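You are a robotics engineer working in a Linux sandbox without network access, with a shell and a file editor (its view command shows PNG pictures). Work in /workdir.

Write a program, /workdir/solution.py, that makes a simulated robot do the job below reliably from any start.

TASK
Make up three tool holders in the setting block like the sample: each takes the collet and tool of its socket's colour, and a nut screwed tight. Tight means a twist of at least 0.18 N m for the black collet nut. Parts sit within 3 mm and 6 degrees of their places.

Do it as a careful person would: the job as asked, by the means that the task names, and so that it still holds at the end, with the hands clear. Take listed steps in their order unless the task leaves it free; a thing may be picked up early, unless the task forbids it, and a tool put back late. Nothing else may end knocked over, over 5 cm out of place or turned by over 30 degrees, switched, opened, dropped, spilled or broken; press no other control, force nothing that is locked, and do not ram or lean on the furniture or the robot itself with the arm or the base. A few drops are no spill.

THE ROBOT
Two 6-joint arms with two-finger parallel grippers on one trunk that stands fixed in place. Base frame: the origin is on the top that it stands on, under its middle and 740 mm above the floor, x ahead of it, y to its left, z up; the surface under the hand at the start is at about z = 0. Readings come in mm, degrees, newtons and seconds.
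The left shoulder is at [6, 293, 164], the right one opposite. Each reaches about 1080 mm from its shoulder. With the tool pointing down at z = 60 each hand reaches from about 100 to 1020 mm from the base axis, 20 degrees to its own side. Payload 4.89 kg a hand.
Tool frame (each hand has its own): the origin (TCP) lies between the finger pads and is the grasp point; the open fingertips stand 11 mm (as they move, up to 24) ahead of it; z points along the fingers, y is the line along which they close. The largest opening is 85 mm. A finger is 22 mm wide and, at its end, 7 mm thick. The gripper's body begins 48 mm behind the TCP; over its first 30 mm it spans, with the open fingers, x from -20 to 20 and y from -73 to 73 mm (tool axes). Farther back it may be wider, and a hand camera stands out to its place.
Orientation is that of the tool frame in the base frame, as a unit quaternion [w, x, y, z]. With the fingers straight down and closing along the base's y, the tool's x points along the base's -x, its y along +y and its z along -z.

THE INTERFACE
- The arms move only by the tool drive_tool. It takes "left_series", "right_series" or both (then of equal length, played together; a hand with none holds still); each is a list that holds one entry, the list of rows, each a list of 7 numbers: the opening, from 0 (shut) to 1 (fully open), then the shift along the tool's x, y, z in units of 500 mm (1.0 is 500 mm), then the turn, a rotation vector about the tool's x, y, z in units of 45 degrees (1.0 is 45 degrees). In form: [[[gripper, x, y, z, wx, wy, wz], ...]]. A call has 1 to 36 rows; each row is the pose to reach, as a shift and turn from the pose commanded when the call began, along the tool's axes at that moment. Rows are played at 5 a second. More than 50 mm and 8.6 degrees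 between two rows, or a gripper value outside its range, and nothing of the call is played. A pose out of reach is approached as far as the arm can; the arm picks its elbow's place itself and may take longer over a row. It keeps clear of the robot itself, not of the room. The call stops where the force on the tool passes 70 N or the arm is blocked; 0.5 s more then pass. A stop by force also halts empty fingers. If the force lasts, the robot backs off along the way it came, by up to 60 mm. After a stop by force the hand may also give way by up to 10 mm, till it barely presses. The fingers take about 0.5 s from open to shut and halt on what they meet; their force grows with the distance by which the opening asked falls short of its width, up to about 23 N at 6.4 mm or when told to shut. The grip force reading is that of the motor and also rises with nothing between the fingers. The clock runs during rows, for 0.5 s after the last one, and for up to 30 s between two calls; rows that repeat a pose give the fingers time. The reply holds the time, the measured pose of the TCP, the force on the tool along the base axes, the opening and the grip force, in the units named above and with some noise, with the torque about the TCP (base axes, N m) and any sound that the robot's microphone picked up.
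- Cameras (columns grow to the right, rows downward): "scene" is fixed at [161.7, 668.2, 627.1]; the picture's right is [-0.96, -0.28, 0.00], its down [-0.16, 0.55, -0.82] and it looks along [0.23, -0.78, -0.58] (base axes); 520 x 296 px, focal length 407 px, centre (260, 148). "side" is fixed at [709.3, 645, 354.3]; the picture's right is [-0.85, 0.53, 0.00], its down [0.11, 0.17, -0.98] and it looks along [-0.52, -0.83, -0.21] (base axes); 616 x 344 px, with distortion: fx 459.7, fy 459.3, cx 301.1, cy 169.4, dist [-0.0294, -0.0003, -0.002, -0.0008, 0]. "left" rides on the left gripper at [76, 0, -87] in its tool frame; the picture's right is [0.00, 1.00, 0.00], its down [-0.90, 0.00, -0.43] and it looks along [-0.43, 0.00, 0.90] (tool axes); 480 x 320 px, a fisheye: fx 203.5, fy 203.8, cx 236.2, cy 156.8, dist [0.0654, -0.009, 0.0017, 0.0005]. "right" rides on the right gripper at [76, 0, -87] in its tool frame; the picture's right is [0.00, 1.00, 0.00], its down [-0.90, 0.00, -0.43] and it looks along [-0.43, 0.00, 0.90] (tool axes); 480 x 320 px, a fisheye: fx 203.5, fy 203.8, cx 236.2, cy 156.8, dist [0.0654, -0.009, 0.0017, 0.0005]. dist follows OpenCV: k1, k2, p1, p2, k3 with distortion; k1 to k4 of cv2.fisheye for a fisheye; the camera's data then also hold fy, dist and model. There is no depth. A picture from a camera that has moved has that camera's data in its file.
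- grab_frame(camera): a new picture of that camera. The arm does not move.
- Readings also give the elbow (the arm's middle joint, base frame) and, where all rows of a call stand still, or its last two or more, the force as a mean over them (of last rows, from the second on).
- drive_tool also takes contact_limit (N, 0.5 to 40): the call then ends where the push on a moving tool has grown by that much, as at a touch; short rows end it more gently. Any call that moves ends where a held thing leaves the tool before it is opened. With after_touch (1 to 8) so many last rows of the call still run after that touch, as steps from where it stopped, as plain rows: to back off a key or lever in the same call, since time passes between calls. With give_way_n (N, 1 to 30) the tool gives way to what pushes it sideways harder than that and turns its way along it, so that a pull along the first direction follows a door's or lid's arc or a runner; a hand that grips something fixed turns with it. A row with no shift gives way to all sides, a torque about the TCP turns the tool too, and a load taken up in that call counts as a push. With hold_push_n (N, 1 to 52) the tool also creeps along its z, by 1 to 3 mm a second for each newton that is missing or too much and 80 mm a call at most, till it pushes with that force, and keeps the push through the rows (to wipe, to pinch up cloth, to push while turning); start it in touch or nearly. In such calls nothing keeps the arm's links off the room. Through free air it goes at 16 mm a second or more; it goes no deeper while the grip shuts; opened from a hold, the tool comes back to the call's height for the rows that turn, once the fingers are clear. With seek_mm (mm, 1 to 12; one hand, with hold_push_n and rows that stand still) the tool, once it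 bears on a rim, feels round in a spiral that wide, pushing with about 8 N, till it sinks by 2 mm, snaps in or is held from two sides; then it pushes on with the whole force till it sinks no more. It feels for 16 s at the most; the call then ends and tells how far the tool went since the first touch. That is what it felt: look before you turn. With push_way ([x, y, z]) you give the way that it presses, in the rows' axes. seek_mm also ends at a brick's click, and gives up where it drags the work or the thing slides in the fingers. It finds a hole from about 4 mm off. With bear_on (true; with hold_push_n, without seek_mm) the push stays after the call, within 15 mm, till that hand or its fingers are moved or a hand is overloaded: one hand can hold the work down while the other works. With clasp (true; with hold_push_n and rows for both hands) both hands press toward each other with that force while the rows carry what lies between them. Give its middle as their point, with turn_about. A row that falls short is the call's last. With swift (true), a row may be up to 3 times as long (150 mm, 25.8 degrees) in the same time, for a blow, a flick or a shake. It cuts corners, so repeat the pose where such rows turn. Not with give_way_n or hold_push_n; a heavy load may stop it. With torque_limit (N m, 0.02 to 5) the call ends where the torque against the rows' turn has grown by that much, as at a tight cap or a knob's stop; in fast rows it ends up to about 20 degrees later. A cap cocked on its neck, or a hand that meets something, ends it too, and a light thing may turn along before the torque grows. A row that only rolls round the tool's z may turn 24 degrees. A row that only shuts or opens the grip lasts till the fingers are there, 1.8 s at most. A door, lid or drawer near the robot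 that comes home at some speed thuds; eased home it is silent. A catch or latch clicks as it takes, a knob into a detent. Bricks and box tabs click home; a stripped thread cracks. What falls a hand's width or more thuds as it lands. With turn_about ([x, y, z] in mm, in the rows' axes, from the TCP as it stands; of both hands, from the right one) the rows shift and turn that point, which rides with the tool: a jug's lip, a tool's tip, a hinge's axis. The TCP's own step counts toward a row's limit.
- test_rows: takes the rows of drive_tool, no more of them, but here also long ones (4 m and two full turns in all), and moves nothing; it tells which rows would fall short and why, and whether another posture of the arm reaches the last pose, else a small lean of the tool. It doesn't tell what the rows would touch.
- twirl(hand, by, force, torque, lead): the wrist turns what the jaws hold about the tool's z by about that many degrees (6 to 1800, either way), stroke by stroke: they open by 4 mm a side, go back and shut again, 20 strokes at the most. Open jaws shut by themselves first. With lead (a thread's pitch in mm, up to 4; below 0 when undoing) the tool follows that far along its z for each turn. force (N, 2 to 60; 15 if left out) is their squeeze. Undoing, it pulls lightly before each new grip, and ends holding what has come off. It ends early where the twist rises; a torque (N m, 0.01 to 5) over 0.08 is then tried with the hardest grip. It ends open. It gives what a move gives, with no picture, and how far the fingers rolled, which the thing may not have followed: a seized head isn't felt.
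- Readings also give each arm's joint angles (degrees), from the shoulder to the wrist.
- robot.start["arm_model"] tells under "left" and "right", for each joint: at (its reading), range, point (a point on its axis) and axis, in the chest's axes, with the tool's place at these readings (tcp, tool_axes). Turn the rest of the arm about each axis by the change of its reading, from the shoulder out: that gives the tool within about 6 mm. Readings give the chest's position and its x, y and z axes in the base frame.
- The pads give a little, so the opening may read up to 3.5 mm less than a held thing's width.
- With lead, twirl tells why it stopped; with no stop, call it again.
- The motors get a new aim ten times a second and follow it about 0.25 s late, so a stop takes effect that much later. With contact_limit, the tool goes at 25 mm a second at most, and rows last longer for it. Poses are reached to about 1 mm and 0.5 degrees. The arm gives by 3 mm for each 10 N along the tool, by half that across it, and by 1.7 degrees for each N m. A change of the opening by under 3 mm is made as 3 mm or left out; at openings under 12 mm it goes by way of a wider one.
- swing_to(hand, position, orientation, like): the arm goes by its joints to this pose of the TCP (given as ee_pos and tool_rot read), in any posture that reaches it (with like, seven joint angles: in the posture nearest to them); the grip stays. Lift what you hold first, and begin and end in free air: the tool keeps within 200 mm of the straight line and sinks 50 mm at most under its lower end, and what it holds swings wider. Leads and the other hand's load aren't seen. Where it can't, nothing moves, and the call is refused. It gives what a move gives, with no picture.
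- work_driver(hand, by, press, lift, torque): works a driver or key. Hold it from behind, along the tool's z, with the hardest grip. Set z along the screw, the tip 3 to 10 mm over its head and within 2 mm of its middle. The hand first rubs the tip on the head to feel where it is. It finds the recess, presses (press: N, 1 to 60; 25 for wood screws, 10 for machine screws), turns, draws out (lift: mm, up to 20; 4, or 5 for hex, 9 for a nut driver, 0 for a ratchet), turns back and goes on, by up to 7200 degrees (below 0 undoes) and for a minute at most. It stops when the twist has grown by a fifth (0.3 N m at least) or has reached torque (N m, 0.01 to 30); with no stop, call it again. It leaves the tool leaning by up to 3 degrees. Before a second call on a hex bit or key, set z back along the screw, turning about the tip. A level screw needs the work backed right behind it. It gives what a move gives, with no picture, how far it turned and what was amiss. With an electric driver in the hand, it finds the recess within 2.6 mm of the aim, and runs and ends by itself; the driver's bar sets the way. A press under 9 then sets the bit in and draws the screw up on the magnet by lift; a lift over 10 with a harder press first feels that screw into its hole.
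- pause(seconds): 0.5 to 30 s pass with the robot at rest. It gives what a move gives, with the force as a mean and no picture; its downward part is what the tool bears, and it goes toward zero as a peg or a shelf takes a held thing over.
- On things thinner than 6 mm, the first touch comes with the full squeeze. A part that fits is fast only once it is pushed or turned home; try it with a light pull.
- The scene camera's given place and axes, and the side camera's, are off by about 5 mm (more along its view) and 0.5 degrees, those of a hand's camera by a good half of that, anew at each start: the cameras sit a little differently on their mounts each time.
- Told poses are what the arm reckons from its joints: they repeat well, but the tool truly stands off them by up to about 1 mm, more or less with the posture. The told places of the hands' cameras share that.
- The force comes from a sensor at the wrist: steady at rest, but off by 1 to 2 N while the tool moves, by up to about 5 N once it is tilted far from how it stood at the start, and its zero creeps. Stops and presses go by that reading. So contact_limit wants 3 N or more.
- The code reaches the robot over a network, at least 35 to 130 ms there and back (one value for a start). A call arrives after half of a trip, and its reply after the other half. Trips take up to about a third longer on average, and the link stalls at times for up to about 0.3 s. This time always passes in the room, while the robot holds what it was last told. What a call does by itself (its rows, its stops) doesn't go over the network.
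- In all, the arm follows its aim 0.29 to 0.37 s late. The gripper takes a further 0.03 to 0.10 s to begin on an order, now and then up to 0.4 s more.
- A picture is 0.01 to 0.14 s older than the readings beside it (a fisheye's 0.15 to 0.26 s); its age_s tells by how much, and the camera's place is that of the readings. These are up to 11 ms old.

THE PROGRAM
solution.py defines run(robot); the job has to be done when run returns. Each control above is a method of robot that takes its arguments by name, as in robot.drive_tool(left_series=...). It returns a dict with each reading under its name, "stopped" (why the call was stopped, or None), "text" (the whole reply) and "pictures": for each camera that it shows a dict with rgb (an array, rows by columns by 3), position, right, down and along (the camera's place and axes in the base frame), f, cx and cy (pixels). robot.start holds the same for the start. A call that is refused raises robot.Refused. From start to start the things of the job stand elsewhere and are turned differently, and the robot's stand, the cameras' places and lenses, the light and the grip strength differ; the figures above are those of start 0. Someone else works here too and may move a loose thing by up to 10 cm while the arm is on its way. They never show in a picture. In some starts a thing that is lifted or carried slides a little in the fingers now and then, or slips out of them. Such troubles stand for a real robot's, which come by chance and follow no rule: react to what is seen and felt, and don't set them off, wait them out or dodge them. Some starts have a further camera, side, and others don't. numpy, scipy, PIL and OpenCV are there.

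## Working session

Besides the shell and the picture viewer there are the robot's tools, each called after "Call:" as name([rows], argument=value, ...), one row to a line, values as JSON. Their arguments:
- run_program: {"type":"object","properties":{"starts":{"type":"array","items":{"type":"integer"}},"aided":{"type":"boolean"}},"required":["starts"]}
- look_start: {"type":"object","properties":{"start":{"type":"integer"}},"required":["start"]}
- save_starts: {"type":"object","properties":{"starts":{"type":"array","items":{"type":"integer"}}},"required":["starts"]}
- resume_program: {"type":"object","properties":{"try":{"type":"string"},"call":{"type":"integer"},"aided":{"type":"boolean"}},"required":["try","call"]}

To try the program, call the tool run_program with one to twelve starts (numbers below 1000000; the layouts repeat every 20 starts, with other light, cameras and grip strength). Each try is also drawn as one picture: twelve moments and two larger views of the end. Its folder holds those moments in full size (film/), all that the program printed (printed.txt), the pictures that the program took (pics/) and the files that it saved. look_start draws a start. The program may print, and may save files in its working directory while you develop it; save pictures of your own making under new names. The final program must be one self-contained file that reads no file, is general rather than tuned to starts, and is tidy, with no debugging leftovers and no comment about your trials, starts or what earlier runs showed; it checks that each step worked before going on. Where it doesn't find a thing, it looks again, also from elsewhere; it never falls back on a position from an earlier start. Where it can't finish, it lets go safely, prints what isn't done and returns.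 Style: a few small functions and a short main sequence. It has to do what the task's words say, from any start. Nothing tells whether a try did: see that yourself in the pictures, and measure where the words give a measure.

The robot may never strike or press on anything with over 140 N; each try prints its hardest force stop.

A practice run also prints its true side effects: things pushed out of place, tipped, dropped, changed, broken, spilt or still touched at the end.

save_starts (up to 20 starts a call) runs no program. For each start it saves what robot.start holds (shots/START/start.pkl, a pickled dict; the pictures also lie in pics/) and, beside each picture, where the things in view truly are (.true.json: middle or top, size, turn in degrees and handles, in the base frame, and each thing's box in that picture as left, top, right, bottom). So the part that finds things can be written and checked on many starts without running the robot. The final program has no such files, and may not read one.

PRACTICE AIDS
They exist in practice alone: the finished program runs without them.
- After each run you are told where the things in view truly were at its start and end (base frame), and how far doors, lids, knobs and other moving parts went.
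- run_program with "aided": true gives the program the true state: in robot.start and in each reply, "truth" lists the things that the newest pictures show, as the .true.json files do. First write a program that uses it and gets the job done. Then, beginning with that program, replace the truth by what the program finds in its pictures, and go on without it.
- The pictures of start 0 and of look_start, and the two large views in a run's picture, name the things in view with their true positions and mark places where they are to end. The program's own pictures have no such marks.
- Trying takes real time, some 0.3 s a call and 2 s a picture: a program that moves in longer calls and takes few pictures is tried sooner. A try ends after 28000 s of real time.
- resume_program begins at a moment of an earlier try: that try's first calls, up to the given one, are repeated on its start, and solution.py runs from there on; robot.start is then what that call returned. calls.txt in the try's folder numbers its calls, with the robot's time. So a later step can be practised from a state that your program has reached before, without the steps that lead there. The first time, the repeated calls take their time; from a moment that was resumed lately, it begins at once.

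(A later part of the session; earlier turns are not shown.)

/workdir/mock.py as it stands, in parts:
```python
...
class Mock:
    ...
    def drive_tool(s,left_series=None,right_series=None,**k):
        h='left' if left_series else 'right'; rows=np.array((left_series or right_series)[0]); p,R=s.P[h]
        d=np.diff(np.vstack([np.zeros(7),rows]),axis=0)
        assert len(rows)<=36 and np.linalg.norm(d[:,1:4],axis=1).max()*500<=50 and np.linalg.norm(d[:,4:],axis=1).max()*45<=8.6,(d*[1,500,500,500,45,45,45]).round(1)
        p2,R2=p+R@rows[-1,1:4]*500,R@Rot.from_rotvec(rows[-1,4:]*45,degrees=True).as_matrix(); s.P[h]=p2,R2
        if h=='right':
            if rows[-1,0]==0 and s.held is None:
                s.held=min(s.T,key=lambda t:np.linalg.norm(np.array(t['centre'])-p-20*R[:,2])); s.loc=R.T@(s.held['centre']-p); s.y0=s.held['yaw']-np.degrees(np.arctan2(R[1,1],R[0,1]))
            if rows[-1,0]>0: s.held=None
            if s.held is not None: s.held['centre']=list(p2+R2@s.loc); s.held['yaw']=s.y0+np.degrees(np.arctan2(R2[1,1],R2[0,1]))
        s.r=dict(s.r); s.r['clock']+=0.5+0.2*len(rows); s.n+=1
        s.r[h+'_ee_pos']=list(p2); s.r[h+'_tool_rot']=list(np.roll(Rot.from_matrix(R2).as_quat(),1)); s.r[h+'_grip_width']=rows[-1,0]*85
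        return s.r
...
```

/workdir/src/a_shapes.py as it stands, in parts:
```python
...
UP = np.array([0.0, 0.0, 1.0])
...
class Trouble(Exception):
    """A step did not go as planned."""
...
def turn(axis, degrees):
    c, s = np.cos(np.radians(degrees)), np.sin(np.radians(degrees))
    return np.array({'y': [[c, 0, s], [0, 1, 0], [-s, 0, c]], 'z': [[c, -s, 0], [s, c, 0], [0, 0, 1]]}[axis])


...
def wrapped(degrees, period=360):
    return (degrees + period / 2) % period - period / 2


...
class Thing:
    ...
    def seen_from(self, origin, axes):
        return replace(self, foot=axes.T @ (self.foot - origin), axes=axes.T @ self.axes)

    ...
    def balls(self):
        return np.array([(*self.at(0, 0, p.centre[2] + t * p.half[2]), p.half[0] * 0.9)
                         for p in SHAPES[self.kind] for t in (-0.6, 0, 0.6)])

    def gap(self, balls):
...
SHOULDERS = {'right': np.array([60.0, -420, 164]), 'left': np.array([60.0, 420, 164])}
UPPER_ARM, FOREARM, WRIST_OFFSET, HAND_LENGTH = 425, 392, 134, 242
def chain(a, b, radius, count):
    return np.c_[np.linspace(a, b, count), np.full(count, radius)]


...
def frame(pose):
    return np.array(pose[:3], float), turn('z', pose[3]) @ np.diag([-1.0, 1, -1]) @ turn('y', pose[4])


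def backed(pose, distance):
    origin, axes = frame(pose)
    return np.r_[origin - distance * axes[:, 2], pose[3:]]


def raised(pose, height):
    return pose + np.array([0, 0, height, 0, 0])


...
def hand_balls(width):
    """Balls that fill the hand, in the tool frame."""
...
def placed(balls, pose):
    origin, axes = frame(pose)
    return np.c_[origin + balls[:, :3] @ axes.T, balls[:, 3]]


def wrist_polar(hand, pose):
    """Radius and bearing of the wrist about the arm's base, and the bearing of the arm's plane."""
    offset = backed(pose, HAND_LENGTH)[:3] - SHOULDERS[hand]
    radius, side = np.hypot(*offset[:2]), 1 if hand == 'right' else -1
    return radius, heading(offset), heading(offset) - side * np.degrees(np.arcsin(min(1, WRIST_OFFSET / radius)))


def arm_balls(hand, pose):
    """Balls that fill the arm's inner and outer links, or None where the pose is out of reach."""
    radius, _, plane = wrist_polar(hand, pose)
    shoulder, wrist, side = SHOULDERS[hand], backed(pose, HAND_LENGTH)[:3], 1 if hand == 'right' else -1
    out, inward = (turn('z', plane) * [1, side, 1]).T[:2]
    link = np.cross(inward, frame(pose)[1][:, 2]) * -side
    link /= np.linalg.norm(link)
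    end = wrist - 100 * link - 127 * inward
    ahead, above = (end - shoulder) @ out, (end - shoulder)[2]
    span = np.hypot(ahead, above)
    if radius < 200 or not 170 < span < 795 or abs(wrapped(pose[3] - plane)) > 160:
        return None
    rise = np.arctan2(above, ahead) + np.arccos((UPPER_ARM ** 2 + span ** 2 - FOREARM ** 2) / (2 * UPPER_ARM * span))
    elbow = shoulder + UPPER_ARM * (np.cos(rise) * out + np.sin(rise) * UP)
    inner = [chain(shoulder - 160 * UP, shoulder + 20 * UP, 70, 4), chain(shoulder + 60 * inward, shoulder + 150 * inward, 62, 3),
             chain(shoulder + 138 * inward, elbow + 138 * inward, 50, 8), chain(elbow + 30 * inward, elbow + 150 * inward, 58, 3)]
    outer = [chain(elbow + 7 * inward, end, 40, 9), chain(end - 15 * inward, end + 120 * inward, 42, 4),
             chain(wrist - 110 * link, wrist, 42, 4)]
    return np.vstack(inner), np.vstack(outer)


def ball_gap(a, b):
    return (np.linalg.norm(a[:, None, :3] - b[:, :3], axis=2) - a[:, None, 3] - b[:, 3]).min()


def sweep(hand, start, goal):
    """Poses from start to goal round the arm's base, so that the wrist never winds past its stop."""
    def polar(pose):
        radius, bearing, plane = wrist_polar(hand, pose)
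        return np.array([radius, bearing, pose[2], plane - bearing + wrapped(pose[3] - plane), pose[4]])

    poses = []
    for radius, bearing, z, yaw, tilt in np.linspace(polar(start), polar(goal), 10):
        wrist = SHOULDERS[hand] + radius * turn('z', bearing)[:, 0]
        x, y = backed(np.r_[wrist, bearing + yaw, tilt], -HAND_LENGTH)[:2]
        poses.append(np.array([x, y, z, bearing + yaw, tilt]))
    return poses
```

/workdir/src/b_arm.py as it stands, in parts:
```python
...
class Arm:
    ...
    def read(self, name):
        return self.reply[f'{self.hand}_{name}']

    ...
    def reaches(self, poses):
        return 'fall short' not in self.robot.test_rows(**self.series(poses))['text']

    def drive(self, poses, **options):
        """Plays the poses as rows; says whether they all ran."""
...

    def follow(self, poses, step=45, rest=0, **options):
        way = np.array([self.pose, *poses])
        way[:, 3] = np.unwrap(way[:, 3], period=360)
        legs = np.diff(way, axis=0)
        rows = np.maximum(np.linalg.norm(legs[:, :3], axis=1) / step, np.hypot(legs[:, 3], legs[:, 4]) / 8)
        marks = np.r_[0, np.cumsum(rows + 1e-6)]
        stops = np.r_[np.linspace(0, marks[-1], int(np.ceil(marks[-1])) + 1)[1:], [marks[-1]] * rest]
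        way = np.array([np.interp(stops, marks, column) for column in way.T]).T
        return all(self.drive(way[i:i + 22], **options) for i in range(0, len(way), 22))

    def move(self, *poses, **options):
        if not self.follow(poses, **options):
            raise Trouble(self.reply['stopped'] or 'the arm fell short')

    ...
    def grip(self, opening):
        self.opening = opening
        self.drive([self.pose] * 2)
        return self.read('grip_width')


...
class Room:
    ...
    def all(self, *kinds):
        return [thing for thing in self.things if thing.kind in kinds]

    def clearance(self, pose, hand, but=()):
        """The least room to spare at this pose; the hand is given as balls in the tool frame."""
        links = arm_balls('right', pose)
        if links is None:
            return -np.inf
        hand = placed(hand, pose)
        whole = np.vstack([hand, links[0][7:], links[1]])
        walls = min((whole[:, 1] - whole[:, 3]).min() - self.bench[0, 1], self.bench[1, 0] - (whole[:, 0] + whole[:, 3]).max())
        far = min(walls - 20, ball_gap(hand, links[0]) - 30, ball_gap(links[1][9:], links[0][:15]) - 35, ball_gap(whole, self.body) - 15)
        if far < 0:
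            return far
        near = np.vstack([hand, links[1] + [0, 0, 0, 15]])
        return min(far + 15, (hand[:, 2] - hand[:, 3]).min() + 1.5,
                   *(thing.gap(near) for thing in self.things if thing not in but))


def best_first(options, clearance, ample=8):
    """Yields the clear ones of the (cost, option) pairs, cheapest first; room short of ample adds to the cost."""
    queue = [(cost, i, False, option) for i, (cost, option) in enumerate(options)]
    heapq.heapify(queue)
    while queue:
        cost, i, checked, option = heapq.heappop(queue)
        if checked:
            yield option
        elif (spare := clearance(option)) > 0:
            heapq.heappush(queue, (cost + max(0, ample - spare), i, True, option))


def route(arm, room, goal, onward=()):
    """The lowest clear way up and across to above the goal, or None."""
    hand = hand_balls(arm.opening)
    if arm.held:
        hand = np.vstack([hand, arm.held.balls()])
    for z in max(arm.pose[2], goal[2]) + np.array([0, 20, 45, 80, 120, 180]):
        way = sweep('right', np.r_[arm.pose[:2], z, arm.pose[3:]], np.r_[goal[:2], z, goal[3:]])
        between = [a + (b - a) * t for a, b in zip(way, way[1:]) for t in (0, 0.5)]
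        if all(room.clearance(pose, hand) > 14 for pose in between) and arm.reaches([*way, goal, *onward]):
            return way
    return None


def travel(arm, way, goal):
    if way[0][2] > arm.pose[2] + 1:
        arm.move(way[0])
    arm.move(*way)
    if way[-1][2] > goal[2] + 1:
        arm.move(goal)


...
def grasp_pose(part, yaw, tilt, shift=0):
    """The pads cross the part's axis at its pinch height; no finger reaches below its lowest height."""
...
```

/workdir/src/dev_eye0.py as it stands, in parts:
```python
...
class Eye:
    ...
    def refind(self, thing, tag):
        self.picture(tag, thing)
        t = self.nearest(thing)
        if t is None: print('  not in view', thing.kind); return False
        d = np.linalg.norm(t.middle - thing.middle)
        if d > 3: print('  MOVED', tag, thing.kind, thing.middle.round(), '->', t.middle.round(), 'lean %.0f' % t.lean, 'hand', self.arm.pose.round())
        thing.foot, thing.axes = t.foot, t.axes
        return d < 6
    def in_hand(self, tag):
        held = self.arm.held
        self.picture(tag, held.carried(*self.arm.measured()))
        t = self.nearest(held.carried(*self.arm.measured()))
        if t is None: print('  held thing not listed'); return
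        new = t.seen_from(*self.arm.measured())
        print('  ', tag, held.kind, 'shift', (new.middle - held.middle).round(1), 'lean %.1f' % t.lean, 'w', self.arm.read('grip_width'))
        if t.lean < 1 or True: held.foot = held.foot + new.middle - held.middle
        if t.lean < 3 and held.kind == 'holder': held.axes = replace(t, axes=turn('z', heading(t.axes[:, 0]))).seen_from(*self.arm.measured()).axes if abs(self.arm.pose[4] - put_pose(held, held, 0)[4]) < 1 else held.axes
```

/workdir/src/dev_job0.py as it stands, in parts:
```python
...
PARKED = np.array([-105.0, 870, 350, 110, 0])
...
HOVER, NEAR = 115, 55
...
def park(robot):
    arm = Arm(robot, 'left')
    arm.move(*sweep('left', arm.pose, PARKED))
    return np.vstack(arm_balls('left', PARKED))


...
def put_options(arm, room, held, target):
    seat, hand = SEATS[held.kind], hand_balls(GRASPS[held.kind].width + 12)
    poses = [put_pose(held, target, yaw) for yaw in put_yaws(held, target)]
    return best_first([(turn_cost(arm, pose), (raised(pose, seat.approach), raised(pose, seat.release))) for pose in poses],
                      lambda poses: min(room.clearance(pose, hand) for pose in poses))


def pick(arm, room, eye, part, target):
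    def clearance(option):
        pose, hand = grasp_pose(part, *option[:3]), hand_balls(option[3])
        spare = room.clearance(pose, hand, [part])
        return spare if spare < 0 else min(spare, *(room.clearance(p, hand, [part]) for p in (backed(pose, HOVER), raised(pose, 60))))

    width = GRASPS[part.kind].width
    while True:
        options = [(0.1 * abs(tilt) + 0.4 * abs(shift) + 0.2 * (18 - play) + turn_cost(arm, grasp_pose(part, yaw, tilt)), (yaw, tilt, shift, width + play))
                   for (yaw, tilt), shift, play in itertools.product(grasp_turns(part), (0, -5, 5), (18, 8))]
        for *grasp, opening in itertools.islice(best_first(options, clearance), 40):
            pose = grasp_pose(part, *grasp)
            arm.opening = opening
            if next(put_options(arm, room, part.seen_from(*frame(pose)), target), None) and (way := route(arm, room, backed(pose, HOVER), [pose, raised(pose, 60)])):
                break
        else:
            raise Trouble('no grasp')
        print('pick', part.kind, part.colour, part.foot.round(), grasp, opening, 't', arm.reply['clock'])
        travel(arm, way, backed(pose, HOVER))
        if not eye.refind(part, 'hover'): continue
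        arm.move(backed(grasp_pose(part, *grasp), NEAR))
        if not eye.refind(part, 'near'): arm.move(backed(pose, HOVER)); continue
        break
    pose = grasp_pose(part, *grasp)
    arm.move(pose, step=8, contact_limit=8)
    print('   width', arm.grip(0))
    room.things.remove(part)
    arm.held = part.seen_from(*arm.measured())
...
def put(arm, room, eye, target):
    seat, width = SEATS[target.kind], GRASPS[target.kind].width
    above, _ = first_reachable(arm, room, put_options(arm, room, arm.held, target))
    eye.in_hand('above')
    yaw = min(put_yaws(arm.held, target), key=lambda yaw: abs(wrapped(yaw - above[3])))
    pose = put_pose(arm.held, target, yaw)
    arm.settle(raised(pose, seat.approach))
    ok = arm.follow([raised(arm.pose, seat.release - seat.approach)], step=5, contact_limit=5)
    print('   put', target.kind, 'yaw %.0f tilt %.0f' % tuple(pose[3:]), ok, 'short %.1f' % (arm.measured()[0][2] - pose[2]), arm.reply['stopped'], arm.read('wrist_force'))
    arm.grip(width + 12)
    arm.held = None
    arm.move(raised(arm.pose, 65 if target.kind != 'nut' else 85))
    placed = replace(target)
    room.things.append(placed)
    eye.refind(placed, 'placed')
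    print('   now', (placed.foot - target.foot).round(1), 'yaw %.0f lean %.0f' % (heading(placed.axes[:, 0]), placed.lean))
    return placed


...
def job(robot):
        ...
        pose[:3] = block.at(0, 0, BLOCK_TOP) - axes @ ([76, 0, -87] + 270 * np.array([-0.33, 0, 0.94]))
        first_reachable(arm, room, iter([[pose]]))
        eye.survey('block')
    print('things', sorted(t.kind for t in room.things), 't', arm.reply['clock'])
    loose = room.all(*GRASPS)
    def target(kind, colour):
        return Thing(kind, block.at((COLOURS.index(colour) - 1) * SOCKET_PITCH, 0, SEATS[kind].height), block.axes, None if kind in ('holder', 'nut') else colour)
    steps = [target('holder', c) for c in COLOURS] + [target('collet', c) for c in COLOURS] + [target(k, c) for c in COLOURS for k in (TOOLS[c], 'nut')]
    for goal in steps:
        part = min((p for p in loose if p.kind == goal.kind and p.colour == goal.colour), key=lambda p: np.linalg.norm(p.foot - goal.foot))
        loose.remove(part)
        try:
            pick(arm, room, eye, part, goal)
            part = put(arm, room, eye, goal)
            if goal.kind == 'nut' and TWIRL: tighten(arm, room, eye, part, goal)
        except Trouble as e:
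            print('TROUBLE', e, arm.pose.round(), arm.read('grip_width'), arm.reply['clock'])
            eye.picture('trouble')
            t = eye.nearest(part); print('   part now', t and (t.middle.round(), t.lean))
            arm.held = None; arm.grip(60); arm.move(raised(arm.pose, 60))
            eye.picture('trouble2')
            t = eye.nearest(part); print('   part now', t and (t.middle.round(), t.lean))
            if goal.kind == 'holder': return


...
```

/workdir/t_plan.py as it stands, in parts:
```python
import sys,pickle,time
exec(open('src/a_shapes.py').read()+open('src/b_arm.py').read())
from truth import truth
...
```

View /workdir/v/a.png

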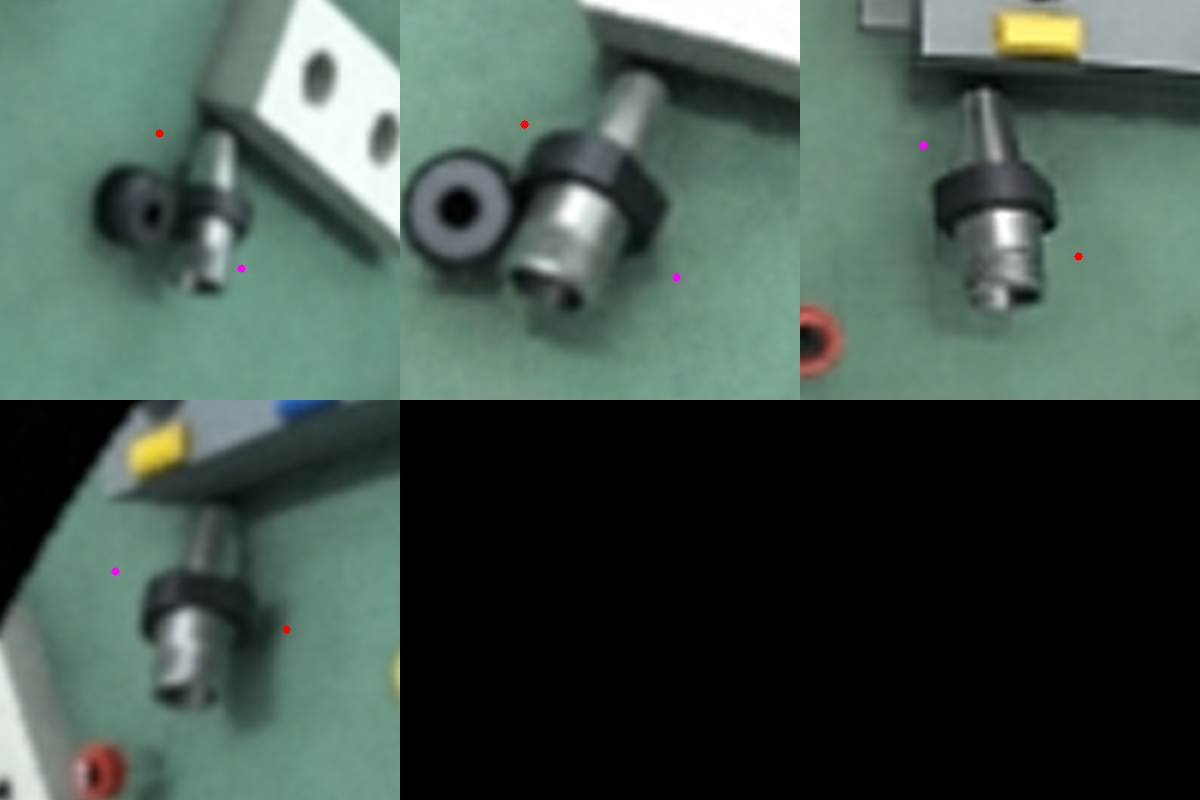

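```bash
cd /workdir/src && python3 - <<'EOF'
s=open('a_shapes.py').read()
a=s.index('def arm_balls'); b=s.index('def ball_gap')
s=s[:a]+'''def arm_balls(hand, pose):
    """Balls that fill the arm's inner and outer links, and how far the joints are from their ends."""
    radius, _, plane = wrist_polar(hand, pose)
    shoulder, wrist, side = SHOULDERS[hand], backed(pose, HAND_LENGTH)[:3], 1 if hand == 'right' else -1
    out, inward = (turn('z', plane) * [1, side, 1]).T[:2]
    link = np.cross(frame(pose)[1][:, 2], inward) * side
    link /= np.linalg.norm(link)
    end = wrist - 100 * link - 127 * inward
    ahead, above = (end - shoulder) @ out, (end - shoulder)[2]
    span = np.hypot(ahead, above)
    rise = np.arctan2(above, ahead) + np.arccos(min(1, (UPPER_ARM ** 2 + span ** 2 - FOREARM ** 2) / (2 * UPPER_ARM * span)))
    elbow = shoulder + UPPER_ARM * (np.cos(rise) * out + np.sin(rise) * UP)
    inner = [chain(shoulder - 160 * UP, shoulder + 20 * UP, 70, 4), chain(shoulder + 60 * inward, shoulder + 150 * inward, 62, 3),
             chain(shoulder + 138 * inward, elbow + 138 * inward, 50, 8), chain(elbow + 30 * inward, elbow + 150 * inward, 58, 3)]
    outer = [chain(elbow + 7 * inward, end, 40, 9), chain(end - 15 * inward, end + 120 * inward, 42, 4),
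             chain(wrist - 110 * link, wrist, 42, 4)]
    return np.vstack(inner), np.vstack(outer), min(radius - 200, span - 170, 795 - span, 160 - abs(wrapped(pose[3] - plane)))


'''+s[b:]
a=s.index('def sweep')
s=s[:a]+'''def sweep(hand, start, goal, bulge=0):
    """Poses from start to goal round the arm's base, so that the wrist never winds past its stop."""
    def polar(pose):
        radius, bearing, plane = wrist_polar(hand, pose)
        return np.array([radius, bearing, pose[2], plane - bearing + wrapped(pose[3] - plane), pose[4]])

    poses = []
    for t in np.linspace(0, 1, 12):
        radius, bearing, z, yaw, tilt = polar(start) * (1 - t) + polar(goal) * t
        wrist = SHOULDERS[hand] + (radius + bulge * np.sin(np.pi * t)) * turn('z', bearing)[:, 0]
        x, y = backed(np.r_[wrist, bearing + yaw, tilt], -HAND_LENGTH)[:2]
        poses.append(np.array([x, y, z, bearing + yaw, tilt]))
    return poses


def spaced(poses, step):
    """The way through the poses, in even steps of at most this length and 8 degrees."""
    way = np.array(poses)
    way[:, 3] = np.unwrap(way[:, 3], period=360)
    legs = np.diff(way, axis=0)
    steps = np.maximum(np.linalg.norm(legs[:, :3], axis=1) / step, np.hypot(legs[:, 3], legs[:, 4]) / 8)
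    marks = np.r_[0, np.cumsum(steps + 1e-6)]
    stops = np.linspace(0, marks[-1], int(np.ceil(marks[-1])) + 1)[1:]
    return list(np.array([np.interp(stops, marks, column) for column in way.T]).T)
'''
s=s.replace('''    return np.c_[np.linspace(a, b, count), np.full(count, radius)]''','''    t = np.arange(count)[:, None] / (count - 1)
    return np.append(a, radius) * (1 - t) + np.append(b, radius) * t''')
open('a_shapes.py','w').write(s)
s=open('b_arm.py').read()
a=s.index('    def follow'); b=s.index('    def move')
s=s[:a]+'''    def follow(self, poses, step=45, rest=0, **options):
        way = spaced([self.pose, *poses], step) + [poses[-1]] * rest
        return all(self.drive(way[i:i + 22], **options) for i in range(0, len(way), 22))

'''+s[b:]
a=s.index("        links = arm_balls('right', pose)"); b=s.index('def best_first')
s=s[:a]+'''        inner, outer, joints = arm_balls('right', pose)
        hand = placed(hand, pose)
        whole = np.vstack([hand, inner[7:], outer])
        walls = min((whole[:, 1] - whole[:, 3]).min() - self.bench[0, 1], self.bench[1, 0] - (whole[:, 0] + whole[:, 3]).max())
        far = min(joints, walls - 20, ball_gap(hand, inner) - 30, ball_gap(outer[9:], inner[:15]) - 35, ball_gap(whole, self.body) - 15)
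        if far < 0:
            return far
        near = np.vstack([hand, outer + [0, 0, 0, 15]])
        return min([far + 15, (hand[:, 2] - hand[:, 3]).min() + 1.5] + [thing.gap(near) for thing in self.things if thing not in but])

    def ways(self, start, goal, hand):
        """Yields clear ways, shortest first, each as three legs: up, across and down."""
        first, last = self.clearance(start, hand), self.clearance(goal, hand)
        lifts = (0, 25, 55, 100, 160)
        for up, down, bulge in sorted(itertools.product(lifts, lifts, (0, 70, 150)), key=sum):
            across = sweep('right', raised(start, up), raised(goal, down), bulge)
            poses = spaced([start, *across, goal], 20)
            if all(self.clearance(pose, hand) > min(14, first + 4 * i, last + 4 * (len(poses) - 1 - i) - 1) for i, pose in enumerate(poses)):
                yield [across[:1]] * (up > 0) + [across] + [[goal]] * (down > 0)


def hand_with(opening, held):
    return np.vstack([hand_balls(opening), held.balls()]) if held else hand_balls(opening)


'''+s[b:]
a=s.index('def route'); b=s.index('Grasp = ')
s=s[:a]+'''def travel(arm, room, goal, *onward):
    """Takes the hand to the goal if it can get there and on through the further poses; says whether it did."""
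    for legs in itertools.islice(room.ways(arm.pose, goal, hand_with(arm.opening, arm.held)), 2):
        if arm.reaches([*itertools.chain(*legs), *onward]):
            for leg in legs:
                arm.move(*leg)
            return True
    return False


def travel_to_any(arm, room, options):
    for poses in itertools.islice(options, 12):
        if travel(arm, room, *poses):
            return poses
    raise Trouble('there is no clear way')


'''+s[b:]
open('b_arm.py','w').write(s)
s=open('dev_job0.py').read()
s=s.replace('first_reachable','travel_to_any').replace("np.vstack(arm_balls('left', PARKED))","np.vstack(arm_balls('left', PARKED)[:2])")
s=s.replace('''            if next(put_options(arm, room, part.seen_from(*frame(pose)), target), None) and (way := route(arm, room, backed(pose, HOVER), [pose, raised(pose, 60)])):
                break''','''            held = part.seen_from(*frame(pose))
            room.things.remove(part)
            ok = any(next(room.ways(raised(pose, 60), above, hand_with(width, held)), None) for above, _ in itertools.islice(put_options(arm, room, held, target), 2))
            room.things.append(part)
            if ok and travel(arm, room, backed(pose, HOVER), pose, raised(pose, 60)):
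                break''').replace("        travel(arm, way, backed(pose, HOVER))\n","")
s=s.replace('''        break
    pose = grasp_pose(part, *grasp)
    arm.move(pose, step=8, contact_limit=8)
    print('   width', arm.grip(0))
''','''        pose = grasp_pose(part, *grasp)
        if arm.follow([pose], step=8, contact_limit=8) and abs(arm.grip(0) - width) < 4: break
        print('TROUBLE missed', arm.read('grip_width'), arm.reply['stopped'])
        arm.grip(opening)
        arm.move(backed(pose, HOVER))
        eye.refind(part, 'missed')
''')
s=s.replace('''            if goal.kind == 'holder': return''','''            if t is not None and t.lean < 5 and t.foot[2] < 5 and len(steps) < 15:
                part.foot, part.axes = t.foot, t.axes
                loose.append(part); steps.insert(i + 1, goal)
                if part not in room.things: room.things.append(part)
            elif goal.kind in ('holder', 'collet'): skip.append(goal.foot[1])''').replace("    for goal in steps:\n","    skip = []\n    for i, goal in enumerate(steps):\n        if goal.foot[1] in skip: continue\n")
s=s.replace("arm.held = None; arm.grip(60); arm.move(raised(arm.pose, 60))","arm.held = None; arm.grip(60); travel(arm, room, raised(arm.pose, 60))")
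open('dev_job0.py','w').write(s)
s=open('dev_eye0.py').read()
s=s.replace("print('  ', tag, held.kind, 'shift'","print('  ', 'TROUBLE slid' if np.linalg.norm(new.middle - held.middle) > 2 or t.lean > 1 else '', tag, held.kind, 'shift'")
open('dev_eye0.py','w').write(s)
EOF
cat a_shapes.py b_arm.py dev_eye0.py dev_job0.py > ../solution.py; cd ..; sed -i "s/s.r\[h+'_grip_width'\]=rows\[-1,0\]\*85/s.r[h+'_grip_width']=rows[-1,0]*85 if s.held is None else (28 if s.held['size'][0]==44 else s.held['size'][0])/" mock.py; for i in 1 4 9 12 15 17 18 19; do python3 mock.py $i 2>&1 | grep -v "MOVED placed collet" | tail -4 | tr '\n' ' '; echo; done
```

```text
 real time 4 142 244.5000000000003 
 real time 3 146 256.70000000000033 
 real time 3 143 245.60000000000036 
 real time 3 145 248.6000000000003 
 real time 4 144 245.1000000000003 
 real time 3 144 244.70000000000033 
 real time 3 143 246.00000000000034 
 real time 3 143 248.00000000000028 
```

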